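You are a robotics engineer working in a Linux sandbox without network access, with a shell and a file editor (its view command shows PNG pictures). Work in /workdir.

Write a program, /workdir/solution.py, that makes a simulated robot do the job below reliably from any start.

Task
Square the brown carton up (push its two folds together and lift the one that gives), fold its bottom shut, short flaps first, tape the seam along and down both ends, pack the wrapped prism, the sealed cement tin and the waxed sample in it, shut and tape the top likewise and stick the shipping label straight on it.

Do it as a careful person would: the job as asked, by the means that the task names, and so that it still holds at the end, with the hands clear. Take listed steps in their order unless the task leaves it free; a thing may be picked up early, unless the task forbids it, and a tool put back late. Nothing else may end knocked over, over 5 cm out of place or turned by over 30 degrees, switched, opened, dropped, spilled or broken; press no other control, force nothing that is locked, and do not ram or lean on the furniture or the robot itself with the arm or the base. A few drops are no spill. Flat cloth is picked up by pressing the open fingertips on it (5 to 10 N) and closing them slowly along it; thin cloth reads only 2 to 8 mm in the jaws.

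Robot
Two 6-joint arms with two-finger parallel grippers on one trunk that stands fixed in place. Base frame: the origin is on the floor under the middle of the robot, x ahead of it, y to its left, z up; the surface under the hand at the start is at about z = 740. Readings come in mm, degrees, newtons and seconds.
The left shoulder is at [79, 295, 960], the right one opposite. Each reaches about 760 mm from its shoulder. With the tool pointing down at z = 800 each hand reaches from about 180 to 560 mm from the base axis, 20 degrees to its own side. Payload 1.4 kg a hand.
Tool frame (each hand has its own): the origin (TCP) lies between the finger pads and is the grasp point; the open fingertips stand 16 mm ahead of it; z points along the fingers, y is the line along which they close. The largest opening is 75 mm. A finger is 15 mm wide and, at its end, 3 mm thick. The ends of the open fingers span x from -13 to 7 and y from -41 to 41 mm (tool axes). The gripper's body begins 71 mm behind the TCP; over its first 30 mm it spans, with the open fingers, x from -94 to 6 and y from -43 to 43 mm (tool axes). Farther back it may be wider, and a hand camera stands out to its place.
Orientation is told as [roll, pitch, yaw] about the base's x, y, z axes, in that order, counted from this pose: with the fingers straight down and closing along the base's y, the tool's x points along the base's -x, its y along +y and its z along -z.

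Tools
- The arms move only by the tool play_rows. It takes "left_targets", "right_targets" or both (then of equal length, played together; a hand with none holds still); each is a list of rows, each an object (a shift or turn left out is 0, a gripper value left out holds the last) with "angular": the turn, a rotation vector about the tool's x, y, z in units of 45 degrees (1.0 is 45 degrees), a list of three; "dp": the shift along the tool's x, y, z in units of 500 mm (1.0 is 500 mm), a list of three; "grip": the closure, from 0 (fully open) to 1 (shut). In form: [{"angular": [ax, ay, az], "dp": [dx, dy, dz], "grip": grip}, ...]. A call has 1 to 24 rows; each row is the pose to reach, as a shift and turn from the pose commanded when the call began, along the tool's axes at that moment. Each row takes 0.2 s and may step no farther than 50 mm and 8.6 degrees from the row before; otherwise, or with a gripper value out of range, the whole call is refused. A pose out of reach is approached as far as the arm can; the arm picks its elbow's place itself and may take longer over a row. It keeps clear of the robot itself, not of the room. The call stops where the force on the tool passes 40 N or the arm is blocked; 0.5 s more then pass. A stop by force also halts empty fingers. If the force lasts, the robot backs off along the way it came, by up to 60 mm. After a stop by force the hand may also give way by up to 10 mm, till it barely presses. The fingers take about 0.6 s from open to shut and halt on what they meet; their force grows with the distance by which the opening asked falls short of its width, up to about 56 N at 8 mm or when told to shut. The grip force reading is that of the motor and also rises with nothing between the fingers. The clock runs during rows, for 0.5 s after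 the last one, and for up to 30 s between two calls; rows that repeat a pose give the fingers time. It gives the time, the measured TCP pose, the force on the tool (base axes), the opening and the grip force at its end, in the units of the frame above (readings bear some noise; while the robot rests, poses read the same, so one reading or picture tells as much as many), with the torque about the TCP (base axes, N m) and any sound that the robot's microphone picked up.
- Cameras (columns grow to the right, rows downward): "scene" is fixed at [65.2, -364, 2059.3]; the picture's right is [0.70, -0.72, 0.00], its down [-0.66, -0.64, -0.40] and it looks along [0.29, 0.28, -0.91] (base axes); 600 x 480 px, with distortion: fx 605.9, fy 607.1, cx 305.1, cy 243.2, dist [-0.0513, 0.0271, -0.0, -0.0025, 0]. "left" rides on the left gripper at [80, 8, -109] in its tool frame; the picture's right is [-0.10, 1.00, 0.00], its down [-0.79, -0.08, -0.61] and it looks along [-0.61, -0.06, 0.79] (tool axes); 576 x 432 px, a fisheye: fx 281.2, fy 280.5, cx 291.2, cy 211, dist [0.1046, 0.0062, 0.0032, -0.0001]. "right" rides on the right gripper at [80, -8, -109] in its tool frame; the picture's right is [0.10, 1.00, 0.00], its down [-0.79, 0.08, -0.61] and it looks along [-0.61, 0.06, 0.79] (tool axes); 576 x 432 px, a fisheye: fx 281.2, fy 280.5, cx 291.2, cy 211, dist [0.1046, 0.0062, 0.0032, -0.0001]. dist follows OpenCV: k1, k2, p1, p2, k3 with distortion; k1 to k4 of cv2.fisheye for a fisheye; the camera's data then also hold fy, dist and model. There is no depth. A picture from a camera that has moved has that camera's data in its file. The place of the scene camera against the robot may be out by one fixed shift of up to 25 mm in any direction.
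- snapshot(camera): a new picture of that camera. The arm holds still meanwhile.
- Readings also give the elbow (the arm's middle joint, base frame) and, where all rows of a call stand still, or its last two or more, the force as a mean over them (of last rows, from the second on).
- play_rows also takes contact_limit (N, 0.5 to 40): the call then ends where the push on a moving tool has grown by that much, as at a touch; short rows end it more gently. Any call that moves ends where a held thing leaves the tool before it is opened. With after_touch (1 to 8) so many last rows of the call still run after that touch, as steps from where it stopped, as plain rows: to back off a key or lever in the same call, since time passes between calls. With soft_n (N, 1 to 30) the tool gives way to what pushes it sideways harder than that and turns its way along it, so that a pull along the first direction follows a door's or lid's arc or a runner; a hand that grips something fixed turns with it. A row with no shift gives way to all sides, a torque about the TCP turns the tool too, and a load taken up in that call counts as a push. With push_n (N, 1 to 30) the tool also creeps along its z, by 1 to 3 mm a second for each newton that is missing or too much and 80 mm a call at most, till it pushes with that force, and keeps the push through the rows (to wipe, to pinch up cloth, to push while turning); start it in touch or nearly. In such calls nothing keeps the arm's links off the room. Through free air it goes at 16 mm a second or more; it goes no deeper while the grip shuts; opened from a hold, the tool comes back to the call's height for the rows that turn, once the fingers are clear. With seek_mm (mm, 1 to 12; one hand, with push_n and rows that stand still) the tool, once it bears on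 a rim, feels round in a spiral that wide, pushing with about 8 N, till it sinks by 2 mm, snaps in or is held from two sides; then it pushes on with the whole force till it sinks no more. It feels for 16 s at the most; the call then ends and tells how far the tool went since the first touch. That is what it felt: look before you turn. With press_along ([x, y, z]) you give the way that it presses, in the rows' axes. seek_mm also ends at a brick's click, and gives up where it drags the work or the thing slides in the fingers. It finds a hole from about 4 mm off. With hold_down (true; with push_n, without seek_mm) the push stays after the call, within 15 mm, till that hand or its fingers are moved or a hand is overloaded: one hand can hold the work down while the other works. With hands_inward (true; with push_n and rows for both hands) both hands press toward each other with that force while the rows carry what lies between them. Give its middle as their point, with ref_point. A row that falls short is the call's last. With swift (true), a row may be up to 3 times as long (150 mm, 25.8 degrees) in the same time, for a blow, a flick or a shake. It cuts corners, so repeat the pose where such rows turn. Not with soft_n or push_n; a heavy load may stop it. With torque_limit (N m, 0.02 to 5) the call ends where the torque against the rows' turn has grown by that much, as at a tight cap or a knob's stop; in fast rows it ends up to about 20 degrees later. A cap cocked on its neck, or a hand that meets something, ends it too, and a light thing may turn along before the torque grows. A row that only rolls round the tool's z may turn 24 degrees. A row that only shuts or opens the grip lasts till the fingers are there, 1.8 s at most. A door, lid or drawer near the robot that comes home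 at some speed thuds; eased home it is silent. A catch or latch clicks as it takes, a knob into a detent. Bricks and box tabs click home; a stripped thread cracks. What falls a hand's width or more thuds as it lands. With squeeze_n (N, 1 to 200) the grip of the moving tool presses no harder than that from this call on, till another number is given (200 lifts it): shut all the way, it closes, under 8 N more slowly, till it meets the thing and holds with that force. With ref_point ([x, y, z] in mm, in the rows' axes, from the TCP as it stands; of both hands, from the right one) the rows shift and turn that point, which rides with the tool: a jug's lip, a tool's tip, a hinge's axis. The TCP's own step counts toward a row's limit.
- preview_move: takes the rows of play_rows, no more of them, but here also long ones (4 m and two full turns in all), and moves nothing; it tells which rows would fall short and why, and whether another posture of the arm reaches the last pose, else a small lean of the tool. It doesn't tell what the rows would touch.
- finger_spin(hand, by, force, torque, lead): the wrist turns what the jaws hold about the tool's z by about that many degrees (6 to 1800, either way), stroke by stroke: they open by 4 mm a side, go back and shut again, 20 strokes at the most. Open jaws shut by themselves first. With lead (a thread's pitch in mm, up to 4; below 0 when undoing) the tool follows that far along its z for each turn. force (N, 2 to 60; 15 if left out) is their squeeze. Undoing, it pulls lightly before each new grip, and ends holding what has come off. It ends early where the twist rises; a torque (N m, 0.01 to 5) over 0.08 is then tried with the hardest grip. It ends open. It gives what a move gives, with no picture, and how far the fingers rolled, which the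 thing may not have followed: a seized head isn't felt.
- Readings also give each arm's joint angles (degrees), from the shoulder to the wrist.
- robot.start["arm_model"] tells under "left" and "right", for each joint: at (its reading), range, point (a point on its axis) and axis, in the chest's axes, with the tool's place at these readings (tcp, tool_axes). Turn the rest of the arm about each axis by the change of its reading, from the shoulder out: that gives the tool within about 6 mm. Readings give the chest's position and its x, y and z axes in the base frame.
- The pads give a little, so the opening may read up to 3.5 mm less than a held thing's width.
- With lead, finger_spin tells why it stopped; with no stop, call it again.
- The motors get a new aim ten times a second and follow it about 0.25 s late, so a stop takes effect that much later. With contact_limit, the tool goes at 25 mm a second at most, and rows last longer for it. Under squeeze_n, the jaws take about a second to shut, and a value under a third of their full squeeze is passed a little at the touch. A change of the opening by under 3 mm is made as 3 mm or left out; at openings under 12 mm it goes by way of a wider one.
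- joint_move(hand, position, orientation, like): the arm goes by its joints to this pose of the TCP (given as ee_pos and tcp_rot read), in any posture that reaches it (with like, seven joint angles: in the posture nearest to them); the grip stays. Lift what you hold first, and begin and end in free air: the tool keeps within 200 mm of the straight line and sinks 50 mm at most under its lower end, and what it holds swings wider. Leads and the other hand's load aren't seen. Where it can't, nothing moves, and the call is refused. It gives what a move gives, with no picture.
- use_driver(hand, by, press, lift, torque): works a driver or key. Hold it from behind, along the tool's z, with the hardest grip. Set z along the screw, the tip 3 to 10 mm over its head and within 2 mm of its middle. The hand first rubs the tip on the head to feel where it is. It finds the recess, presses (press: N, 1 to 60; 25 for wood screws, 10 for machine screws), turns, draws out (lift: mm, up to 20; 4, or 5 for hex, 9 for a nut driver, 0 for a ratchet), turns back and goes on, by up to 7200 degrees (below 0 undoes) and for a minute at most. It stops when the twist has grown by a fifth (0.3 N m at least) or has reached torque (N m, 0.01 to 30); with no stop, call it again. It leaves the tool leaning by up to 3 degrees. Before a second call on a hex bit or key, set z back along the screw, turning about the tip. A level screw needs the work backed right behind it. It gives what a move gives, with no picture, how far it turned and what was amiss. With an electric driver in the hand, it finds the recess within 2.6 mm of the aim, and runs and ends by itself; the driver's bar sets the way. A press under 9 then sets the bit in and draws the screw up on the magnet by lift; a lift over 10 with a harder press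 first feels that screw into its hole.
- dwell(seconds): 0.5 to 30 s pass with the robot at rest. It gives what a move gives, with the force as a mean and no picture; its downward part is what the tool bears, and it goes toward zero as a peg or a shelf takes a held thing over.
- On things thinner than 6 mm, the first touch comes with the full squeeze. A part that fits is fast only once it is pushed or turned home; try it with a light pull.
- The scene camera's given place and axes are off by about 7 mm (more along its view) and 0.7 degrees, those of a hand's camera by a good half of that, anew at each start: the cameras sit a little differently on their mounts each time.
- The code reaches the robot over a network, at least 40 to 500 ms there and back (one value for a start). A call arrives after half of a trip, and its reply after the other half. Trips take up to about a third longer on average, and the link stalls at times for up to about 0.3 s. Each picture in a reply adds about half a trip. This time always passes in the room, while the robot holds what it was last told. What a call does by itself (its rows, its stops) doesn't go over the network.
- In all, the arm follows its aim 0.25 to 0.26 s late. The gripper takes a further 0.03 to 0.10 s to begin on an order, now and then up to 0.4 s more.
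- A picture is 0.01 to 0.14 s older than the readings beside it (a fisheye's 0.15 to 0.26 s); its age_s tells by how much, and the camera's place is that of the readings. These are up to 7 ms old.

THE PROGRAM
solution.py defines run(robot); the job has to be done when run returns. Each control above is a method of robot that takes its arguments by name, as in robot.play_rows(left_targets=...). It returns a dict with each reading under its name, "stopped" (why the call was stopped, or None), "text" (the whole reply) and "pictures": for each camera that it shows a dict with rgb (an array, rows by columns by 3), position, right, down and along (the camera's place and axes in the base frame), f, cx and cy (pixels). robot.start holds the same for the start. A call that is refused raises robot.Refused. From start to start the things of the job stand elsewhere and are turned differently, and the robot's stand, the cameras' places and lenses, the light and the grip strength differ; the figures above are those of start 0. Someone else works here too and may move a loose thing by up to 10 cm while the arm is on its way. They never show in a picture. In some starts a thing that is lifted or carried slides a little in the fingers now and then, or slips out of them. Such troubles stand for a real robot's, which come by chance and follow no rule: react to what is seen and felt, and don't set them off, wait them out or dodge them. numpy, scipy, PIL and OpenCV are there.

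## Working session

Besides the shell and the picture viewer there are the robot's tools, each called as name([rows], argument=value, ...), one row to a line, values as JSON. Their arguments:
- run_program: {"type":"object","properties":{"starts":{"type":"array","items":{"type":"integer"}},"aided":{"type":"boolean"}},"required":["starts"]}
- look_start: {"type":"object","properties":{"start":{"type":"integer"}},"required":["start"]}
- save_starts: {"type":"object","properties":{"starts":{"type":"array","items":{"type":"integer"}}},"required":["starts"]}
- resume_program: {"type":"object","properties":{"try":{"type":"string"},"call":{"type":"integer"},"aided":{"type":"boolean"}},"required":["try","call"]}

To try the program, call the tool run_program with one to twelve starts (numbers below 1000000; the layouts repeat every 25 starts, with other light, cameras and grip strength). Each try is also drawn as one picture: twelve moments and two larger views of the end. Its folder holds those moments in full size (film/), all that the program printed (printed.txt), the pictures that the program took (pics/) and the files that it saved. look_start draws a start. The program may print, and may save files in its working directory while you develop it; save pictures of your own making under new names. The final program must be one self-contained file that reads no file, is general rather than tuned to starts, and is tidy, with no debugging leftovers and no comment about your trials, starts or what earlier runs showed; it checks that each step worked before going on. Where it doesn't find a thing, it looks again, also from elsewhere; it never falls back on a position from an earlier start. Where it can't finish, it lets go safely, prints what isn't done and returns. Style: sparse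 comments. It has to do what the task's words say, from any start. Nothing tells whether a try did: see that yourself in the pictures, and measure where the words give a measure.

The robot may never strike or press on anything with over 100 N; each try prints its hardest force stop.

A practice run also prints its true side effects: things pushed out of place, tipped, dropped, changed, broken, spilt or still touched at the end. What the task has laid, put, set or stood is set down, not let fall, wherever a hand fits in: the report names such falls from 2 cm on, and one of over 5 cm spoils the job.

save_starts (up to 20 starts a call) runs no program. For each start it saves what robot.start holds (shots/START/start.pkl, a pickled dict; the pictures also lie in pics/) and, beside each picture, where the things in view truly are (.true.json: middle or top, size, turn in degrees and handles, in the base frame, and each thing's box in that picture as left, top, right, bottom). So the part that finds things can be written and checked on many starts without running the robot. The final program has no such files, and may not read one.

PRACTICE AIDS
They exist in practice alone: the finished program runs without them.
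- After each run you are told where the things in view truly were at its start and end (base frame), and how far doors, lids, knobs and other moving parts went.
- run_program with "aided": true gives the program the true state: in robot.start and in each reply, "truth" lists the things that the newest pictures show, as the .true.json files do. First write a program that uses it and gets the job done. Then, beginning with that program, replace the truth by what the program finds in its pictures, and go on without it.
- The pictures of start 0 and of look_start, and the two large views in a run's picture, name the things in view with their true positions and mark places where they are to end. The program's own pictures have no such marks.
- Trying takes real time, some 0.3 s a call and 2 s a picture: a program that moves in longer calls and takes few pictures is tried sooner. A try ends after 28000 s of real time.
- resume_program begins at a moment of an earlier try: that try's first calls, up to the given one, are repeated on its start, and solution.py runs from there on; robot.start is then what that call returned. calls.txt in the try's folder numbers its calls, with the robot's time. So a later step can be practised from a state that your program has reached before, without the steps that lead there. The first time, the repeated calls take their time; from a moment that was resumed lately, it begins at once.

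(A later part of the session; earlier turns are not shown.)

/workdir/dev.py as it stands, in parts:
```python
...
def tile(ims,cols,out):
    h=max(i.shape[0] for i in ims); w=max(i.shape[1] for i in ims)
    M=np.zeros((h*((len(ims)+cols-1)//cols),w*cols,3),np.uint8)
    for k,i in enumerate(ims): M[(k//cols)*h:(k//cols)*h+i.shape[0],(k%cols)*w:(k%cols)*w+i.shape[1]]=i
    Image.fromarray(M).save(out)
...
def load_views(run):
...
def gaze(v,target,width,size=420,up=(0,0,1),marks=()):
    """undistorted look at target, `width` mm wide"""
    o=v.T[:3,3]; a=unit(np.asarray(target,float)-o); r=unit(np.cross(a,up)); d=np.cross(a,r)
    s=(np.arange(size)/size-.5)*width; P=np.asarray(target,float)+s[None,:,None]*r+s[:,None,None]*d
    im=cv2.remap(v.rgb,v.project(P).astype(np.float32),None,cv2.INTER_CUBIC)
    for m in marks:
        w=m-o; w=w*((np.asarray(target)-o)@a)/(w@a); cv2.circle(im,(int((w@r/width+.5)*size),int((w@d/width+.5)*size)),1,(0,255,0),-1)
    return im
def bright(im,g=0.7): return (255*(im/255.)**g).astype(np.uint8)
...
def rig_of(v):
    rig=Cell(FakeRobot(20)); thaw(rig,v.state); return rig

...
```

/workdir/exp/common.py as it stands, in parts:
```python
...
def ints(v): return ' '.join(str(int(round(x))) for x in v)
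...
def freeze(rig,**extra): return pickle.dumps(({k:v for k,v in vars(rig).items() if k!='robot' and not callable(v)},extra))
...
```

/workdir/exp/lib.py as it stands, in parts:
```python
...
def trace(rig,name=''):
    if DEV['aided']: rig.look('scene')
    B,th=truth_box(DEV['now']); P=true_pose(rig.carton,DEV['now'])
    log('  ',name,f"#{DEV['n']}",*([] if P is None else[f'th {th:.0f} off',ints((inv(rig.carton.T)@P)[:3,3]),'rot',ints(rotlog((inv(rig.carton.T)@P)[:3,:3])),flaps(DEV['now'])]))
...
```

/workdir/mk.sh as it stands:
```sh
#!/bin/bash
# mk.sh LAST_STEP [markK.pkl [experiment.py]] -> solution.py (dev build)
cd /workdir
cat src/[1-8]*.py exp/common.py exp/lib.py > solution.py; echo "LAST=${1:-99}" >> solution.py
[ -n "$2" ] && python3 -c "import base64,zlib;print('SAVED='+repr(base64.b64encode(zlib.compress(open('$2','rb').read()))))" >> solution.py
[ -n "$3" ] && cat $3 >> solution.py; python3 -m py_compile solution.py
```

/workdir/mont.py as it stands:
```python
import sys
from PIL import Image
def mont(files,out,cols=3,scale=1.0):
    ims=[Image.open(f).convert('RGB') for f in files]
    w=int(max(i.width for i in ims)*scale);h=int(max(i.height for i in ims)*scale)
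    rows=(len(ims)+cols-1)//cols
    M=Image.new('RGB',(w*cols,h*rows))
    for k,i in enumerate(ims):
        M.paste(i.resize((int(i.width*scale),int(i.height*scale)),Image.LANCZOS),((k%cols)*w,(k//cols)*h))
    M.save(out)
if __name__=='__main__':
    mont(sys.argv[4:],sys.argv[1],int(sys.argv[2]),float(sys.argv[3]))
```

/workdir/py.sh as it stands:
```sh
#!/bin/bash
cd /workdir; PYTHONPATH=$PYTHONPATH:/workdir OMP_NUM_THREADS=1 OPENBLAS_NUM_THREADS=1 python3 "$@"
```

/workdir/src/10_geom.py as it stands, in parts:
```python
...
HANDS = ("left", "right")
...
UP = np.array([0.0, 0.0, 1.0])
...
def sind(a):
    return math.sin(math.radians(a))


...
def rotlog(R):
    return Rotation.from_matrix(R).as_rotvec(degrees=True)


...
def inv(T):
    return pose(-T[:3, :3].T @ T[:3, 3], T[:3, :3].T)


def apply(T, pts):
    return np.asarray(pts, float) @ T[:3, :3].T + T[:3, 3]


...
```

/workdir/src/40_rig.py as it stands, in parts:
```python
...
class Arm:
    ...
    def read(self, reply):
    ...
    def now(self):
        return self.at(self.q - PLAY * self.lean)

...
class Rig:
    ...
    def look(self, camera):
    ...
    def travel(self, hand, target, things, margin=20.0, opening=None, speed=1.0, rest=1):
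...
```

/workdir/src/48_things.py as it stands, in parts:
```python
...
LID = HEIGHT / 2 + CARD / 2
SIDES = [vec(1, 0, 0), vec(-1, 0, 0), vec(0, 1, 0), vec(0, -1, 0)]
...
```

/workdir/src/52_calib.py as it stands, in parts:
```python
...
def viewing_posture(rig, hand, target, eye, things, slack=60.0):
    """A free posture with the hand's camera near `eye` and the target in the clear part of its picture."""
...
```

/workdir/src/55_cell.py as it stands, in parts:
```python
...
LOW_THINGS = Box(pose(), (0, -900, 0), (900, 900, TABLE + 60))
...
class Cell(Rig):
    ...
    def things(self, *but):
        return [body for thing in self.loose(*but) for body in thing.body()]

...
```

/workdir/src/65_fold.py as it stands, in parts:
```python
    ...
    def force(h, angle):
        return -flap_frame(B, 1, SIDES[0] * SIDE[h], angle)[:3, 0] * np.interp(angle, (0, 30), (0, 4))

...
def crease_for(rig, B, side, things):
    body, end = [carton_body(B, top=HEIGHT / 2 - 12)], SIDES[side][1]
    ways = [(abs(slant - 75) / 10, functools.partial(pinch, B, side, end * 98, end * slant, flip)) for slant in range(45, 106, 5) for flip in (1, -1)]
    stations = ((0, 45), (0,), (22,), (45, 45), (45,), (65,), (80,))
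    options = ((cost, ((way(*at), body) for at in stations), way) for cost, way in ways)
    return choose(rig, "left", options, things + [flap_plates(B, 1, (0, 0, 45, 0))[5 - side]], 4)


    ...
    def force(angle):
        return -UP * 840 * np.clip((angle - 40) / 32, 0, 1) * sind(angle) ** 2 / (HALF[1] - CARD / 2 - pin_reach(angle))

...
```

```bash
cd /workdir; sed -n '/^== 11/,$p' runs/114_start9/log.txt | grep -v follow | head -32 | cut -c1-120; echo; sed -n '/^== 5/,/^== 6/p' runs/114_start9/log.txt | grep -E "hold|gun -1|took|gun \(" | cut -c1-100; echo; sed -n '/^== 5/,$p' runs/114_start14/log.txt | grep -v follow | head -14 | cut -c1-120; echo;  sed -n '/^== 2/,/^== 3/p' runs/114_start19/log.txt | grep -v follow | cut -c1-150 | sed 's/the force on the tool.*measured one//'
```

```text
== 11 folding the long top flaps #545 t1057 cpu83 th 89 90 - 90 -/76 78 0 0
position closing_cost (382 16 -99) here 999
   goal (498 -170 -52) 11
position closing_cost (493 -178 -53) here 9
   turn 30 9 2 #572 th 89 off 1 1 0 rot 0 0 -1 90 - - -/103 111 1 28
   turn 80 9 1 #574 th 89 off 3 1 0 rot 0 0 0 90 - - -/103 111 1 79
   turn 45 10 1 #577 th 89 off 3 1 0 rot 0 0 0 90 - - -/102 111 1 45
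   turn 30 10 1 #593 th 89 off 1 1 0 rot 0 0 0 90 90 - 90/87 86 30 44
   turn 80 65 13 #595 th 89 off 20 26 32 rot -21 -6 4 90 - - -/87 88 51 45
   turn 45 14 3 #598 th 89 off 4 -10 2 rot -2 0 -4 90 - - -/87 87 43 44
== 12 taping the top #603 t1165 cpu89 th 89 90 - - 90/87 86 28 44
position taping_cost (488 -188 -57) here 8
    own 607 tape gun 0.76 (436 -575 51) err 6 -1 0 0
   took tape gun 21.9
   pin 14 -9 #626 th 89 off 0 -2 0 rot 0 0 1 - 90 - 90/90 90 25 90
   hold [-1.1  0.  -0.2  1.3] 0.86
rip    gun -126 -56 92 6 0 at -117 3 -62 F -8 -2 -5
   gun -126 -36 92 6 1 at -125 -1 -37 F -6 0 -7
   gun -98 19 90 0 0 at -93 1 16 F -3 -2 -3
TROUBLE 632 the tape has not taken on the first end ['tape', 'run_seam']
snap position taping_cost (485 -189 -56) here 8
    own 651 tape gun 0.78 (437 -574 52) err 6 -1 0 0
   took tape gun 21.9
   pin 13 -9 #670 th 89 off 1 1 0 rot 0 0 0 - 90 - 90/90 90 21 90
   hold [-0.  -0.1 -0.3  2. ] 0.86
rip    gun -126 -56 92 6 0 at -118 2 -62 F -8 -1 -5
   gun -126 -36 92 6 1 at -125 1 -39 F -6 1 -6
   gun -98 19 90 0 0 at -91 2 15 F -3 -2 -4
TROUBLE 676 the tape has not taken on the first end ['tape', 'run_seam']
snap position taping_cost (485 -189 -56) here 8
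    own 695 tape gun 0.80 (437 -582 54) err 6 -1 0 0
   took tape gun 21.9

gun (382 -577 10) 999 to (382 -577 44) 4
   took tape gun 21.8
   took tape gun 21.9
   took tape gun 21.9
   hold [ 1.   0.5 -0.2  1.8] 0.85
   gun -126 -56 92 6 0 at -119 3 -62 F -8 -1 -4
rip, rip    gun -126 -36 92 6 1 at -125 1 -39 F -5 0 -6
   hold [-0.6 -0.4 -0.1  0.6] 0.85
   hold [-0.4 -0.1 -0.1  0.5] 0.85
gun (430 -564 15) 999 to (430 -564 49) 6
   took tape gun 21.8
   took tape gun 21.9
   took tape gun 21.9
   hold [ 1.8  0.3 -0.2  2.3] 0.85
   gun -126 -56 92 6 0 at -119 2 -61 F -9 0 -4
rip    gun -126 -36 92 6 1 at -125 2 -43 F -7 0 -6
   hold [ 2.3 -0.1 -0.1  2. ] 0.85
   hold [-0.2 -0.2 -0.1  0.3] 0.85

== 5 taping the bottom #229 t473 cpu50 th 90 87 87 45 -/- - 1 -
position taping_cost (432 -100 -25) here 19
gun (392 -591 11) 999 to (392 -591 45) 4
    own 232 tape gun 0.83 (391 -592 10) err -3 -2 0 0
   took tape gun 21.8
    own 246 tape gun 0.90 (400 -600 45) err -1 1 0 1
   took tape gun 22.0
   pin 1 -4 #267 th 89 off 0 3 0 rot 0 0 0 90 90 90 89/- 1 2 -
!! 268 ['stopped in row 10 (right hand): the held thing left the tool; the commanded pose is now the measured one']
TROUBLE 268 stopped in row 10 (right hand): the held thing left the tool; the commanded pose is now the measured one ['t
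   desync left True 27
position taping_cost (432 -102 -25) here 20
gun (676 -548 103) 999 to False 999
gun (676 -548 103) 999 to False 999

== 2 squaring the carton #39 t74 cpu7
position squaring_cost (497 6 -96) here 999
   goal (418 -6 -76) 17
shift wrapped prism left (327 182 -86) to (430 355 -91) 1
    own 42 wrapped prism 0.93 (326 184 -86) err -1 -1 0 -1
   took wrapped prism 0.0
TROUBLE 45 the wrapped prism is not in the jaws ['square', 'position', 'make_room', 'shift_item', 'take']
position squaring_cost (498 6 -96) here 999
   goal (412 -6 -76) 11
position squaring_cost (422 0 -77) here 22
   goal (412 -6 -76) 11
position squaring_cost (412 -4 -76) here 3
shift sealed cement tin left (415 200 -90) to (430 280 -84) 0
    own 79 sealed cement tin 0.89 (413 201 -90) err 2 2 0 0
   took sealed cement tin 52.7
!! 100 ['stopped in row 9 (left hand): the force on the tool passed its limit at 40 N (the readings are from after the stop); the commanded']
TROUBLE 100 stopped in row 9 (left hand): the force on the tool passed its limit at 40 N (the readings are from after the stop); the commanded pose is
position squaring_cost (414 -8 -76) here 3
   pushed 26 #121 th 29 off -1 0 0 rot 0 0 0 0 0 0 0/0 0 0 -
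!! 122 ['stopped in row 1 (right hand): the force on the tool passed its limit at 40 N (the readings are from after the stop); the commande']
TROUBLE 122 stopped in row 1 (right hand): the force on the tool passed its limit at 40 N (the readings are from after the stop); the commanded pose i
!! 128 ['left hand out of reach, approached as far as the arm can: row 12 (row 12: joint 4 at its end (1 is at the shoulder); short by 6.0 ']
   desync left False 26
position squaring_cost (409 9 -77) here 9
shift wrapped prism left (291 214 -83) to (447 387 -35) 1
    own 136 wrapped prism 0.92 (290 215 -83) err 0 -1 0 0
   took wrapped prism 39.8
   pushed 32 #159 th 47 off -1 -2 0 rot 0 0 -2 0 0 1 0/0 0 - 1
   swing 89 0 3 -11 #161 th 67 off -1 0 0 rot 0 0 -4 0 0 1 0/2 0 - 1
   swing 95 16 3 -43 #163 th 85 off 4 1 0 rot 0 0 -5 0 0 1 0/2 0 - 1
   swing 26 1 -3 -9 #165 th 42 off 20 0 0 rot 0 0 -2 0 0 1 0/- 0 1 1
TROUBLE 165 the right hand has slipped off the fold ['square']
   swing 34 -4 0 -8 #186 th 31 off -3 0 0 rot 0 0 0 0 0 - 0/1 0 0 1
   pushed 34 #187 th 31 off -3 0 0 rot 0 0 0 0 0 - 0/1 0 0 1
   swing 88 -17 -2 -4 #189 th 96 off -2 0 0 rot 0 0 -1 0 0 1 0/1 0 - 1
   swing 95 -8 0 -7 #191 th 100 off -1 0 0 rot 0 0 -1 0 0 1 0/1 1 - 1
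   swing 141 10 2 6 #196 th 135 off -12 3 0 rot 0 0 -2 0 0 1 0/1 1 - 1
   swing 88 -6 -4 -4 #199 th 95 off 0 -3 0 rot 0 0 -1 0 0 1 0/1 1 - 1
== 3 folding the short bottom flaps #204 t380 cpu34 th 91 0 0 - 0/1 1 - 1
```

```bash
cd /workdir && sed -n '150,$p' src/57_move.py; cat src/60_square.py
```

```text
    return find_place(item, usuals, (26, 32, 16), lambda T: footing(rig, item, T, spare),
                      lambda T: total_of(lambda: cost(T), lambda: item_mover(rig, item, T, things)[0]), 600)


def shift_item(rig, item, goal):
    require(goal is not None, f"no room for the {item.name}")
    _, grasp, hand = item_mover(rig, item, goal, rig.things(item))
    require(grasp is not None, f"the {item.name} is out of reach")
    log("shift", item.name, hand, where(item.T), "to", where(goal), round(_))  # dev
    take(rig, hand, item, grasp)
    rig.go(hand, from_above(rig.arm[hand].goal)[0], mm=12)
    bring_over(rig, hand, goal)
    set_down(rig, hand, goal)
    rig.find(item, rig.overview())


def make_room(rig, track, *zones, but=None):
    """Moves the items out of the carton's track and out of the zones, at best to where they are handy for the packing."""
    bodies = [body for T in track for body in rig.carton.body(T)]
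    bay = Box(on_table(*PACKING_PLACE[rig.packer]), -HALF * 1.1, HALF * 1.1)

    def cost(item, T):
        balls = moved(T, item.balls)
        if room(balls, bodies + list(zones)) < 32:
            return math.inf
        picking = hold_for(rig, "left", item, item.grasps(item.tilts, [0]), T, things=rig.things(rig.carton, item) + bodies[-1:])[0]
        return max(0, 130 - room(balls, bodies)) / 8 + max(0, 60 - room(balls, [bay])) / 5 + min(12, picking) + max(0, 100 - T[1, 3]) / 10

    def misplaced(item):
        apart = [room(moved(item.T, item.balls), [body]) for body in bodies]
        return apart[-1] < min(25, apart[0] - 3) or min(apart) < min(14, apart[0] - 3) or room(moved(item.T, item.balls), zones) < 0

    waiting = [item for item in rig.items if item.loose and item is not but and misplaced(item)]
    while waiting:
        item = min(waiting, key=lambda item: min(hold_for(rig, h, item, item.grasps(), item.T)[0] for h in HANDS) - 12 * bool(item.period))
        shift_item(rig, item, item_place(rig, item, functools.partial(cost, item))[1])
        waiting.remove(item)


def dragging(rig, goal, things):
    """Slides the carton, flat or shut, with a fingertip of each hand pressed on it."""
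    carton, start, dice = rig.carton, rig.carton.T, rig.dice()
    flat = isinstance(carton, Blank)
    press, spin = 5.0 if flat else 9.0, wrap(heading(goal) - heading(start))
    patches = ({"left": ((-85, 0, 9), (0, -105, 10)), "right": ((200, 0, 13), (120, -105, 13))} if flat
               else {h: ((SIDE[h] * 92, 0, LID), (SIDE[h] * 75, -60, LID)) for h in HANDS})

    def hold(spot, R, t, z=0.0):
        return tip_on(apply(blend(start, goal, t), spot) + UP * z, rz(spin * t) @ R, -UP)

    def options(h):
        best, worst = np.array(patches[h])
        for _ in range(200):
            spot, R = best + (worst - best) * dice.random(3), leaning(dice, -UP, 42)
            way = functools.partial(hold, spot, R)
            yield norm(spot - best) / 15 + 8 * (1 + R[2, 2]), itertools.starmap(way, ((0, 30), (0, 0), (0.5, 0), (1, 0), (1, 30))), way

    def move():
        for h in HANDS:
            rig.travel(h, ways[h](0, 30), rig.things(), opening=0)
        rig.watch(*HANDS)
        n = 1 + int(max(gap(ways[h](0), ways[h](1))[0] for h in HANDS) / 10)
        steps = ([(0, z, 0, 0) for z in (20, 12, 6, 2, 0)] + [(0, 0, 0.5, 0), (0, 0, 1, 0), (0, 0, 1, 0.5)]
                 + [(k / n, 0, 1, 1) for k in range(n + 1)]
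                 + [(1, 0, 1, 1), (1, 0, 1, 0.5), (1, 0, 1, 0), (1, 0, 0.5, 0), (1, 0, 0, 0), (1, 12, 0, 0), (1, 30, 0, 0)])
        rig.run({h: [ways[h](t, z) for t, z, _, _ in steps] for h in HANDS},
                push={h: [unit((ways[h](t + 0.01) - ways[h](t))[:3, 3]) * 0.45 * (press + carton.weight / 2) * ahead - UP * press * down
                          for t, _, down, ahead in steps] for h in HANDS})

    cost, ways = choose_pair(rig, options, things)
    return cost, ways and move


def pinch(B, side, along, slant, flip, angle=0.0, back=0.0):
    """Pose of a hand that pinches an upper flap so far along its edge; at a slant of 90 it comes from that end."""
    F, edge = flap_frame(B, 1, SIDES[side], min(angle, 77)), flap_frame(B, 1, SIDES[side], angle)
    R = edge[:3, :3] @ axes((0, -sind(slant), -cosd(slant)), y=(flip, 0, 0))
    return place(apply(F, (0, along, 63)), R, (-3, 0, back))


def take_flap(rig, hand, *poses):
    """Brings the open jaws round a flap at the first pose and shuts them at the last."""
    arm = rig.arm[hand]
    rig.travel(hand, poses[0] @ pose((0, 0, -45)), rig.things(), opening=38 if len(poses) == 1 else 50)
    rig.watch(hand)
    rig.trim(hand, within=5)
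    rig.go(hand, *poses, mm=10)
    if len(poses) > 1: trace(rig, "raised"); rig.look(hand)  # dev
    rig.grip(hand, 0)
    require(1.2 < arm.opening < 6, "the flap is not in the jaws")
    arm.hold(rig.carton)


def leave_flap(rig, hand):
    arm = rig.arm[hand]
    arm.hold(None)
    rig.run({hand: [arm.goal @ pose((0, 0, -back)) for back in (0, 0, 0, 10, 25, 45)]}, {hand: 32})


def sliding(B, goal, at, weight):
    """The wrench, about the point `at`, that makes a carton of this weight slide from B to the goal."""
    feet = apply(B, [(x, y, 0) for x in (-70, 70) for y in (-45, 45)])
    ways = apply(goal @ inv(B), feet) - feet
    forces = ways / (np.linalg.norm(ways, axis=1)[:, None] + 1e-6) * 0.45 * weight / 4
    return np.r_[forces.sum(0), 0, 0, np.cross(feet - at, forces)[:, 2].sum() / 1000]


def pinches(carton, side, track):
    """Options for holding a flap along the carton's track."""
    rest = [[carton_body(T, carton.bottom, HEIGHT / 2)] + [p for k, p in enumerate(flap_plates(T, 1, carton.upper, 30)) if k != side] for T in track]
    for along, slant, flip in itertools.product((-50, 0, 50) if side > 1 else (0,), range(-60, 61, 15), (1, -1)):
        grasp = pinch(pose(), side, along, slant, flip, carton.upper[side])
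        poses = [(T @ grasp, near) for T, near in zip(track, rest)]
        yield abs(slant) / 15 + abs(along) / 30 + 6 * (side < 2), poses + [(poses[-1][0] @ pose((0, 0, -45)), rest[-1])], grasp


def carrying(rig, goal, things):
    """Slides the standing carton by an upper flap."""
    carton, start = rig.carton, rig.carton.T
    if start[2, 2] < 0.9:
        return standing_up(rig, carton, goal, things)

    def move():
        take_flap(rig, hand, start @ grasp)
        way = [start] + between(start, goal, 8, 3)
        forces = [sliding(a, b, (a @ grasp)[:3, 3], carton.weight) for a, b in zip(way, way[1:])]
        rig.run({hand: [T @ grasp for T in way + [goal] * 2]}, push={hand: [forces[0] / 2, *forces, forces[-1], np.zeros(6)]}, rest=2)
        leave_flap(rig, hand)

    options = [(cost, [poses[0][0] @ pose((0, 0, -45))] + poses, grasp) for side in range(2 * (carton.upper != OPEN), 4)
               for cost, poses, grasp in pinches(carton, side, [blend(start, goal, t) for t in (0, 0.33, 0.67, 1)])]
    cost, grasp, hand = min((choose(rig, h, options, things, 36) + (h,) for h in HANDS), key=lambda plan: plan[0])
    return cost, None if grasp is None else move


def standing_up(rig, carton, goal, things):
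    """Stands the lying carton up by a flap. Where the wrist cannot lie level, the open jaws first raise the flap."""
    start = carton.T
    highest = max(range(4), key=lambda side: start[2, :3] @ SIDES[side])
    heel, axis = apply(start, -SIDES[highest] * HALF - UP * carton.bottom), np.cross(start[:3, 2], UP)

    def raised(angle):
        return turned(start, rotvec(axis * angle), heel)

    def track(rise, t, up):
        return shifted(grounded(blend(raised(rise), goal, t), carton.bottom), UP * up * (25 + 10 * sind(180 * t)))

    def raising(rise, grasp, count):
        return [pose((raised(a) @ grasp)[:3, 3], (raised(rise) @ grasp)[:3, :3]) for a in np.linspace(0, rise, count if rise else 1)]

    def options():
        for rise, side in [(0, side) for side in range(4)] + [(20, highest), (35, highest)]:
            way = [track(rise, t, 0 < t < 1) for t in (0, 0.25, 0.5, 0.75, 1)]
            if min(room(moved(T, wire(carton.boxes)), things) for T in way) > min(8, room(moved(start, wire(carton.boxes)), things) - 2):
                for cost, poses, grasp in pinches(carton, side, way):
                    first = raising(rise, grasp, 1)[0]
                    yield cost + rise / 8, [first @ pose((0, 0, -45)), first] + poses, (rise, grasp)

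    def move():
        rise, grasp = way
        log("   stand", hand, rise, ints(grasp[:3, 3]), grasp[:3, 2], round(cost))  # dev
        take_flap(rig, hand, *raising(rise, grasp, 8))
        steps = ([(0, k / 4) for k in range(1, 5)] + [(t, 1) for t in np.linspace(0, 1, len(between(raised(rise), goal, 12, 4)))]
                 + [(1, k / 6) for k in range(6, -1, -1)])
        poses = [track(rise, *step) for step in steps]
        loads = [min(1, 2 * up) * carton.weight * np.r_[UP, np.cross(UP, T[:3, :3] @ grasp[:3, 3]) / 1000] for T, (_, up) in zip(poses, steps)]
        rig.run({hand: [T @ grasp for T in poses]}, push={hand: loads}, rest=2)
        trace(rig, "stood")  # dev
        leave_flap(rig, hand)

    ways = list(options())
    cost, way, hand = min((choose(rig, h, ways, things, 40) + (h,) for h in HANDS), key=lambda plan: plan[0])
    return cost, way and move


def prod(C, hand, s, z, tilt, opening):
    """Pose of a hand that leans outward, the outer corner of its upper fingertip at (s, z) across the lying carton."""
    R = C[:3, :3] @ ry(SIDE[hand] * tilt) @ axes(-UP, x=(0, -1, 0))
    return place(apply(C, (s, 0, z)), R, (-3, -SIDE[hand] * np.sign(R[:, 1] @ C[:3, 0]) * (opening / 2 + 3), 16))


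def stop_at(C, s=-110, lift=0):
    return prod(C, "left", s, CARD + lift, 35, 0)


def rising(C, corner, opening=12.6):
    """Pose of the right hand at the fold that gives: a fingertip in the crease or, with wide jaws, the fold between them."""
    s, z = (66, 10) if opening > 20 else (101, CARD)
    return prod(C, "right", s + WIDTH * cosd(corner), z + WIDTH * sind(corner), 30 - corner / 10, opening)


def squaring_cost(rig, C, things):
    poses = {"left": [stop_at(C, -121, 25), stop_at(C, -121), stop_at(C, -150, 60)], "right": [rising(C, a) for a in (3, 30, 60, 90, 120, 147)]}
    corners = np.vstack(Blank.solids(135)["card"])
    swept = wire(((tuple(corners.min(0) + (10, 0, 60)), tuple(corners.max(0) + (0, 0, 45))),))
    tight = room(moved(C, swept), things)
    lying = squared(C, 90)
    return total_of(lambda: 3 * max(0, 20 - tight) + max(0, 30 - rig.inland(apply(C, (-121, 0, 0)))) if tight > 5 else math.inf,
                    lambda: sum(choose(rig, h, [(0, poses[h], h)], things, 5, clear=20)[0] for h in HANDS),
                    lambda: min(100, standing_up(rig, lying, lying.at(C[0, 3] + 15, C[1, 3], heading(C)), things)[0] / 2))


def squared(C, corner):
    return Carton(C @ pose((WIDTH / 2 * cosd(corner), 0, HALF[1]), rx(90)), OPEN)


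def square(rig):
    """Pushes the two folds together, lifts the one that gives, and folds the carton over so that it rests square."""
    blank = rig.carton
    if blank.corner == 0:
        position(rig, squaring_cost, [(430, -90, -92)], dragging, 10)
    if blank.corner < 78:
        make_room(rig, [blank.T], Box(blank.T, (-178, -45, 0), (-110, 95, 40)), Box(blank.T, (-160, -RIM - 5, 0), (-110, RIM + 5, 40)))
        push_folds(rig, blank.T, blank.corner)
        rig.review()
    require(blank.corner > 78, "the carton has not come square")
    rig.carton = squared(blank.T, blank.corner)


def clamp_flat(rig, C, opening):
    """Slides a fingertip of each hand over the table against the folds, pushes hard, and lifts the right one."""
    most = min(30, 25 + 2 * rig.carton.tries)
    rig.carton.tries += 1
    keys = [(0, 11, 0, 0, 4, 0, 4), (2, 11, 0, 0, 4, 0, 4), (10, 0, 0, 16, 3, 16, 2), (14, 0, 0, 16, 3, 16, 2),
            (17, 0, 0, 14, 15, 16, 0), (25, 0, 22, 0.65 * most, 15, most, -1)]
    steps = np.column_stack([np.interp(range(28), [key[0] for key in keys], column) for column in np.transpose(keys)[1:]])
    rig.run({"left": [stop_at(C, -110 - off) for off in steps[:, 0]],
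             "right": [prod(C, "right", 260 + off, opening / 2 + 3 + lift, 30, opening) for off, lift in steps[:, :2]]},
            push={h: [-SIDE[h] * C[:3, 0] * inward - UP * down for inward, down in steps[:, k:k + 2]] for h, k in zip(HANDS, (2, 4))}, rest=0)
    return math.degrees(math.asin(np.clip((apply(rig.arm["right"].now, TIP)[2] - TABLE) / WIDTH, 0.2, 0.6)))


def push_folds(rig, C, corner):
    right, across = rig.arm["right"], C[:3, 0]
    opening = 45 if corner else (12.6, 14, 11.3)[rig.carton.tries % 3]

    def push(corner, force):
        return -unit(across * (LENGTH + WIDTH * cosd(corner)) + UP * WIDTH * sind(corner)) * force

    def swing(corners, forces, rest=0):
        rig.run({"right": [rising(C, a, opening) for a in corners]}, push={"right": forces}, rest=rest)
        trace(rig, f"swing {corners[-1]:.0f} {ints((right.now - right.goal)[:3, 3] @ C[:3, :3])}")  # dev

    start = shifted(rising(C, corner * 0.9, opening), across * 16) if corner else prod(C, "right", 271, opening / 2 + 3, 30, opening)
    rig.travel("left", stop_at(C, -121, 25), rig.things(), opening=0)
    rig.travel("right", shifted(start, UP * 30), rig.things(), opening=opening)
    rig.watch(*HANDS)
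    rig.trim(*HANDS)
    rig.go_both(stop_at(C, -121), start, mm=5)
    if corner:
        rig.go("left", stop_at(C), mm=4)
        rig.run({"left": [stop_at(C)]}, push={"left": across * 6 - UP * 15})
        swing([corner] * 4, [push(corner, force) for force in (0, 2, 4, 6)])
    else:
        corner = clamp_flat(rig, C, opening)
    trace(rig, f"pushed {corner:.0f}")  # dev
    corners = np.arange(corner, 90, 3)
    swing(corners, [push(a, np.interp(a, (12, 20, 35, 60, 90), (20, 15, 11, 8, 6))) for a in corners])
    require(right.miss < 35, "the fold has got away from the right hand")
    swing((91, 93, 95), [push(90, 5) - UP * force for force in (3, 7, 10)], 1)
    rig.carton.open_to(90)
    if (right.now - right.goal)[2, 3] < -12:
        corners = np.arange(90, 25, -4)
        swing(corners, [push(a, np.interp(a, (40, 90), (0, 5))) for a in corners])
        raise Trouble("the right hand has slipped off the fold")
    rig.run({"left": [stop_at(C)] * 2}, push={"left": [across * 2 - UP * 10, UP * 0]})
    rig.go("left", stop_at(C, -150, 60), mm=25)
    rig.park("left")
    corners = np.arange(99, 142, 3)
    swing(corners, [-across * np.interp(a, (100, 125), (2.5, 0)) - UP * np.interp(a, (100, 120, 140), (11, 8, 7)) for a in corners], 2)
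    rig.call("dwell", seconds=8)
    corners = np.arange(136, 87, -4)
    swing(corners, [-UP * np.interp(a, (100, 140), (0, 4)) for a in corners], 2)
    rig.go("right", shifted(rising(C, 85), across * 40 + UP * 40))


def tipping(rig, B, things):
    """Holds the carton, shut side up, between two fingertips and lays it on its far end."""
    goal, dice = grounded(B @ pose((15, 0, 0), ry(90)), top=LID), rig.dice()

    @functools.lru_cache(maxsize=None)
    def track(t):
        return shifted(grounded(blend(B, goal, t), top=LID), UP * 10 * sind(180 * t))

    def hold(h, leans, roll, t):
        inward = SIDE[h] * B[:3, 1]
        lean = (leans[0] + t * (leans[1] - leans[0])) @ (np.cross(UP, inward), UP)
        R = rotvec(lean) @ rotvec(B[:3, 1] * (roll + 95 * t)) @ axes(inward, x=UP)
        return tip_on(apply(track(t), (-25, -SIDE[h] * HALF[1], 15)), R, inward)

    def options(h):
        bodies = {t: [carton_body(track(t), top=LID)] for t in np.linspace(0, 1, 5)}
        for _ in range(400):
            ahead = np.clip(dice.uniform(-10, 33) + dice.normal(0, 5, 2), -10, 33)
            way = functools.partial(hold, h, [vec(dice.uniform(4, 13), -SIDE[h] * a) for a in ahead], dice.uniform(0, 360))
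            yield np.abs(ahead).max() / 6, zip(map(way, bodies), bodies.values()), way

    def at(h, t, lift, off):
        return shifted(ways[h](t), UP * lift - SIDE[h] * B[:3, 1] * off)

    def play(steps, rest=1):
        """Steps are (time along the track, lift, distance from the wall, share of the squeeze)."""
        rig.run({h: [at(h, *step[:3]) for step in steps] for h in HANDS}, rest=rest,
                push={h: [SIDE[h] * B[:3, 1] * 7 * step[3] for step in steps] for h in HANDS})
        trace(rig, "tip")  # dev

    def move():
        for h in HANDS:
            rig.travel(h, at(h, 0, 0, 20), rig.things(), opening=0)
        rig.watch()
        rig.trim(*HANDS)
        rig.guesses = [goal]
        play([(0, 0, off, 0) for off in (15, 10, 6, 3, 0, -2)] + [(0, 0, -2, k / 4) for k in range(1, 5)])
        play([(0, lift, -2, 1) for lift in (5, 12, 20, 25)] + [(t, 25, -2, 1) for t in np.linspace(0, 1, 22)], rest=2)
        play([(1, lift, -2, 1) for lift in (20, 14, 9, 5, 2, 0, -3)] + [(1, -3, -2, k / 4) for k in (3, 2, 1, 0)]
             + [(1, 0, off, 0) for off in (3, 8, 15, 25)])
        rig.carton.T, rig.guesses = goal, [B]

    cost, ways = choose_pair(rig, options, things)
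    return cost, ways and move


def tipping_cost(rig, B, things):
    return tipping(rig, B, things)[0]


def tip_over(rig):
    if rig.carton.T[2, 2] > 0.9:
        position(rig, tipping_cost, [(460, -80, -25)], dragging, 60)
        make_room(rig, [rig.carton.T], carton_body(rig.carton.T @ pose((15, 0, -15), ry(90)), RIM + 15, LID + 15))
        move = tipping(rig, rig.carton.T, rig.things(rig.carton))[1]
        require(move, "no hold for turning the carton over")
        move()
        rig.review()
    require(rig.carton.T[2, 2] < 0.1, "the carton has not turned over")
    rig.carton = Carton(rig.carton.T @ pose(R=ry(180)), SHUT)
```

```bash
cd /workdir && sed -n '/^def crease/,$p' src/65_fold.py; grep -h "turn 80" runs/11*/log.txt | awk '{printf "%s/%s ", $3, $13}'; echo; grep -h "^   pin" runs/11*/log.txt | awk '{printf "%s/%s ", $2, $3}'
```

```text
def crease_for(rig, B, side, things):
    body, end = [carton_body(B, top=HEIGHT / 2 - 12)], SIDES[side][1]
    ways = [(abs(slant - 75) / 10, functools.partial(pinch, B, side, end * 98, end * slant, flip)) for slant in range(45, 106, 5) for flip in (1, -1)]
    stations = ((0, 45), (0,), (22,), (45, 45), (45,), (65,), (80,))
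    options = ((cost, ((way(*at), body) for at in stations), way) for cost, way in ways)
    return choose(rig, "left", options, things + [flap_plates(B, 1, (0, 0, 45, 0))[5 - side]], 4)


def crease(rig, side):
    """The left hand pinches a long flap by its end and turns it in, so that it comes to rest half shut."""
    carton, B, left = rig.carton, rig.carton.T, rig.arm["left"]
    way = crease_for(rig, B, side, rig.things(carton))[1]
    require(way, "a long flap is out of reach")

    def turn(start, end):
        angles = np.linspace(start, end, 2 + int(abs(end - start) / 4))[1:]
        shares = np.minimum(1, (angles - rest) / 14) if end > start else (angles - end) / 50
        wrenches = [np.r_[-UP * 4, B[:3, 0] * SIDES[side][1] * (0.41 - 0.25 * sind(a))] * k for a, k in zip(angles, shares)]
        rig.run({"left": [way(a) for a in angles]}, push={"left": wrenches})
        trace(rig, f"turn {end} {ints(gap(left.now, left.goal))}")  # dev

    rest = carton.upper[side]
    take_flap(rig, "left", way(rest))
    turn(rest, 30)
    require(left.miss < 20, "a long flap is caught on the short ones")
    turn(30, 80)
    carton.fold(carton.upper[:side] + (45,) + carton.upper[side + 1:])
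    rig.call("dwell", seconds=4)
    turn(80, 45)
    leave_flap(rig, "left")


def fold_long(rig):
    """Folds the long flaps half in; meanwhile the right hand keeps the short ones out of their way."""
    carton = rig.carton
    position(rig, closing_cost, taping_place(carton), carrying, 30)
    if carton.upper[2] < 30:
        span = span_for(rig, carton.T, rig.things(carton))[1]
        require(span, "the short flaps cannot be held down")
        rig.travel("right", span(-95), rig.things(), opening=75)
        rig.watch("right")
        rig.go("right", span(-25), mm=15)
        rig.trim("right")
        rig.go("right", span(30), mm=6)
        crease(rig, 2)
        rig.go("right", span(-95), mm=15)
        rig.review()
    if carton.upper[3] < 30:
        crease(rig, 3)
    standing = upstanding(rig)
    carton.fold(tuple(angle * (side not in standing) for side, angle in enumerate(carton.upper)))
    require(not standing, "a long flap has not stayed in")


def closing_cost(rig, B, things):
    return total_of(lambda: span_for(rig, B, things)[0], lambda: crease_for(rig, B, 2, things)[0],
                    lambda: crease_for(rig, B, 3, things)[0], lambda: taping_cost(rig, B, things))


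def pin_reach(angle):
    return float(np.interp(angle, (45, 85), (37.5, 24)))


def pinning(B, R, angle, lift=0.0):
    height = HEIGHT / 2 - 0.5 + ((HALF[1] - CARD / 2 - pin_reach(angle)) * cosd(angle) + CARD / 2) / sind(angle)
    return tip_on(apply(B, (-25, 0, height + lift)), R, -UP)


def pin_for(rig, B, things):
    ways = [(abs(lean - 25) / 3, functools.partial(pinning, B, astride(B, "left", lean, 0))) for lean in range(10, 55, 5)]
    return choose(rig, "left", [(cost, [way(40, 25), (way(90), [carton_body(B, top=LID)])], way) for cost, way in ways], things, 75)


def pin_flaps(rig, pin):
    """The left hand presses both long flaps shut, a finger on each."""
    def force(angle):
        return -UP * 840 * np.clip((angle - 40) / 32, 0, 1) * sind(angle) ** 2 / (HALF[1] - CARD / 2 - pin_reach(angle))

    first = rig.carton.upper[2] - 5
    rig.travel("left", pin(first, 25), rig.things(), opening=2 * pin_reach(first))
    rig.watch("left")
    rig.trim("left")
    rig.go("left", pin(first), mm=8)
    angles = [*np.linspace(40, 90, 14), 90, 90]
    rig.follow({"left": [pin(max(a, first)) for a in angles]}, {"left": [force(a) for a in angles[:-1]] + [force(90) - UP * 4]}, 4, 2,
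               [2 * pin_reach(max(a, first)) for a in angles])
    _, aside, above = (rig.arm["left"].now - pin(90))[:3, 3] @ rig.carton.T[:3, :3]
    trace(rig, f"pin {aside:.0f} {above:.0f}")  # dev
    require(abs(aside) < 15 and -25 < above < 4, "the long flaps are not pressed shut")
6/0 5/0 6/0 5/0 6/0 5/0 3/0 5/0 5/0 5/0 8/0 7/0 4/0 6/0 6/0 6/0 5/0 4/0 4/0 9/0 4/0 5/0 7/0 5/0 6/0 4/0 5/0 4/0 4/0 4/0 4/0 4/0 5/0 4/0 9/0 65/-21 
1/-3 1/-3 0/-8 0/-8 2/-4 2/-7 0/-7 1/-3 3/-5 2/-5 2/-4 0/-6 2/-8 2/-10 -1/-7 0/-3 1/-6 0/-6 1/-4 0/-8 -2/-9 0/-5 -1/-6 2/-8 1/-8 14/-9 13/-9 12/-9 13/-9 14/-9 14/-7 
```

```bash
cd /workdir && cat > exp/see.py <<'E'
"""see.py RUN what width size n n n ... : crops of the pictures of these calls round carton|gun|left|right|full"""
exec(open('/workdir/dev.py').read())
run,what,width,size=sys.argv[1:5]; ims=[]; V=load_views(run)
for n in map(int,sys.argv[5:]):
    v=min(V,key=lambda v:abs(v.n-n)); rig=rig_of(v); print(v.n,v.camera,end='; ')
    if what=='full' or v.camera!='scene': ims.append(bright(cv2.resize(v.rgb,(int(size)*4//3,int(size)),interpolation=cv2.INTER_AREA))); continue
    t=getattr(rig,what,None); p=rig.arm[what].now[:3,3] if what in HANDS else apply(t.T,t.middle)
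    ims.append(bright(gaze(v,p,float(width),int(size))))
tile(ims,min(len(ims),int(os.environ.get('C',4))),'/workdir/v/a.png')
E
./py.sh exp/see.py 114_start9 left 480 380 593 595 598
```

```text
593 scene; 595 scene; 598 scene; 
```

View /workdir/v/a.png

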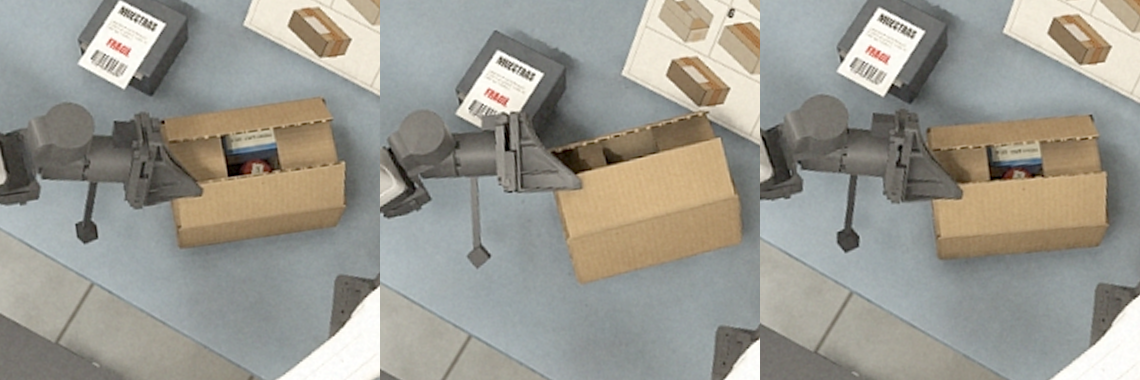

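```bash
cd /workdir && cat > exp/markat.py <<'E'
"""markat.py RUN N : state at the snapshot call N -> /tmp/m.pkl"""
exec(open('/workdir/dev.py').read())
v=min(load_views(sys.argv[1]),key=lambda v:abs(v.n-int(sys.argv[2]))); print('resume at',v.n,v.camera)
open('/tmp/m.pkl','wb').write(freeze(rig_of(v),k=v.step,n=v.n))
E
./py.sh exp/markat.py 114_start9 593; cat > /tmp/x.py <<'E'
def main(rig):
    carton,B,left,side=rig.carton,rig.carton.T,rig.arm['left'],3
    way=crease_for(rig,B,side,rig.things(carton))[1]
    q=viewing_posture(rig,'right',apply(B,(0,-40,LID)),apply(B,(230,30,200)),rig.things()+[LOW_THINGS])
    if q is not None: rig.travel('right',q,rig.things(),rest=2)
    for end in (38,46,54,62,70):
        angles=(end-4,end)
        rig.run({"left":[way(a) for a in angles]},push={"left":[np.r_[-UP*4,B[:3,0]*SIDES[side][1]*(0.41-0.25*sind(a))] for a in angles]},rest=2)
        trace(rig,f"turn {end} {ints((left.now-left.goal)[:3,3]@B[:3,:3])} / {ints(rotlog((left.now@inv(left.goal))[:3,:3])@B[:3,:3])} F {ints(left.force@B[:3,:3])} q {ints(left.q)}")
        rig.look('right')
E
./mk.sh 12 /tmp/m.pkl /tmp/x.py
```

```text
resume at 593 scene
```

resume_program(try="114_start9", call=593, aided=true)

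```text
start 9: the program ran to its end; ended at 1156 s after 15 calls; force stops 0; side effects: ship carton front top is still touched; ship carton back top is still touched; picture: runs/115_start9/film.png
truly, at the start (base frame, mm): brown carton middle [468.0, -155.0, 742.0], turned -92.0 degrees; wrapped prism middle [342.0, 135.0, 760.0], turned 89.0 degrees; brown carton inside top [423.0, -154.0, 818.0], turned -92.0 degrees; sealed cement tin middle [474.0, 85.0, 760.0], turned 41.0 degrees; waxed sample middle [475.0, 201.0, 760.0], turned -66.0 degrees; shipping label middle [575.0, 66.0, 815.0], turned -92.0 degrees; brown carton left bottom flap middle [384.0, -118.0, 748.0], turned to 0.0 degrees (shut 90.0, open 0.0); brown carton front bottom flap middle [379.0, -153.0, 742.0], turned to 0.0 degrees (shut 90.0, open 0.0); brown carton left wall middle [469.0, -120.0, 748.0], turned to 2.0 degrees (shut 90.0, open 0.0); brown carton back bottom flap middle [375.0, -303.0, 751.0], turned to 0.0 degrees (shut 90.0, open 0.0); brown carton back wall middle [463.0, -305.0, 751.0], turned to 178.0 degrees (shut 90.0, open 0.0); brown carton left top flap middle [554.0, -123.0, 748.0], turned to 0.0 degrees (shut 90.0, open 0.0); brown carton front top flap middle [557.0, -158.0, 742.0], turned to 0.0 degrees (shut 90.0, open 0.0); label feeder middle [601.0, 66.0, 777.0], turned -92.0 degrees; brown carton back top flap middle [552.0, -308.0, 751.0], turned to 0.0 degrees (shut 90.0, open 0.0)
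truly, at the end (base frame, mm): brown carton middle [463.0, -221.0, 827.0], turned 131.0 degrees; wrapped prism middle [561.0, -149.0, 772.0], turned 132.0 degrees; brown carton inside top [512.0, -179.0, 766.0], turned 131.0 degrees; sealed cement tin middle [552.0, -224.0, 785.0], turned -2.0 degrees; waxed sample middle [520.0, -184.0, 781.0], turned 24.0 degrees; shipping label middle [575.0, 66.0, 815.0], turned -92.0 degrees; brown carton right top flap middle [480.0, -108.0, 856.0], turned to 87.0 degrees (shut 90.0, open 0.0); brown carton front top flap middle [498.0, -191.0, 893.0], turned to 51.0 degrees (shut 90.0, open 0.0); brown carton right wall middle [446.0, -87.0, 808.0], turned to 89.3 degrees (shut 90.0, open 0.0); brown carton back top flap middle [569.0, -127.0, 873.0], turned to 44.6 degrees (shut 90.0, open 0.0); brown carton back wall middle [575.0, -122.0, 791.0], turned to 90.7 degrees (shut 90.0, open 0.0); brown carton front bottom flap middle [482.0, -205.0, 769.0], turned to 90.0 degrees (shut 90.0, open 0.0); brown carton left top flap middle [576.0, -220.0, 856.0], turned to 87.5 degrees (shut 90.0, open 0.0); brown carton back bottom flap middle [538.0, -155.0, 750.0], turned to 90.0 degrees (shut 90.0, open 0.0); brown carton left bottom flap middle [559.0, -235.0, 763.0], turned to 89.7 degrees (shut 90.0, open 0.0); brown carton left wall middle [593.0, -256.0, 809.0], turned to 89.3 degrees (shut 90.0, open 0.0)
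truly, parts that move: brown carton left bottom flap turns from 90 (shut) to 0 (open) degrees: 0 at the start, 0 to 138.4 on the way, 89.7 at the end; brown carton front bottom flap turns from 90 (shut) to 0 (open) degrees: 0 at the start, 0 to 90.3 on the way, 90 at the end; brown carton left wall turns from 90 (shut) to 0 (open) degrees: 2 at the start, 2 to 135 on the way, 89.3 at the end; brown carton back bottom flap turns from 90 (shut) to 0 (open) degrees: 0 at the start, -2.3 to 90.3 on the way, 90 at the end; brown carton back wall turns from 90 (shut) to 0 (open) degrees: 178 at the start, 45 to 178 on the way, 90.7 at the end; brown carton left top flap turns from 90 (shut) to 0 (open) degrees: 0 at the start, -6.1 to 128.9 on the way, 87.5 at the end; brown carton front top flap turns from 90 (shut) to 0 (open) degrees: 0 at the start, -1.6 to 53 on the way, 51 at the end; brown carton back top flap turns from 90 (shut) to 0 (open) degrees: 0 at the start, -1.2 to 79.3 on the way, 44.6 at the end
```

```bash
cd /workdir && R=$(ls -d runs/* | sort -V | tail -1); cat $R/log.txt | cut -c1-160; python3 mont.py v/a.png 3 0.8 $(ls $R/pics/*right.png | tail -4 | head -3)
```

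```text
   turn 38 9 4 2 / 0 0 0 F -4 0 6 q 41 37 118 -53 67 36 #595 th 89 off 1 1 0 rot 0 0 0 - 90 90 90/87 86 38 44
   turn 46 8 4 2 / 0 0 0 F -3 0 5 q 39 40 117 -57 64 44 #598 th 89 off 1 1 0 rot 0 0 0 - 90 90 90/87 87 46 44
   turn 54 8 4 2 / 1 0 0 F -6 -1 7 q 38 44 116 -61 61 51 #601 th 89 off 1 1 0 rot 0 0 0 - 90 90 90/87 88 53 44
   turn 62 12 11 18 / 3 -3 1 F -9 -1 14 q 36 46 115 -67 59 58 #604 th 89 off 4 10 7 rot -6 0 2 - 90 90 90/87 88 52 44
   turn 70 17 28 36 / 4 -6 3 F -11 1 19 q 34 49 113 -73 59 67 #607 th 89 off 9 24 17 rot -14 -1 4 - 90 90 90/87 88 51 44
```

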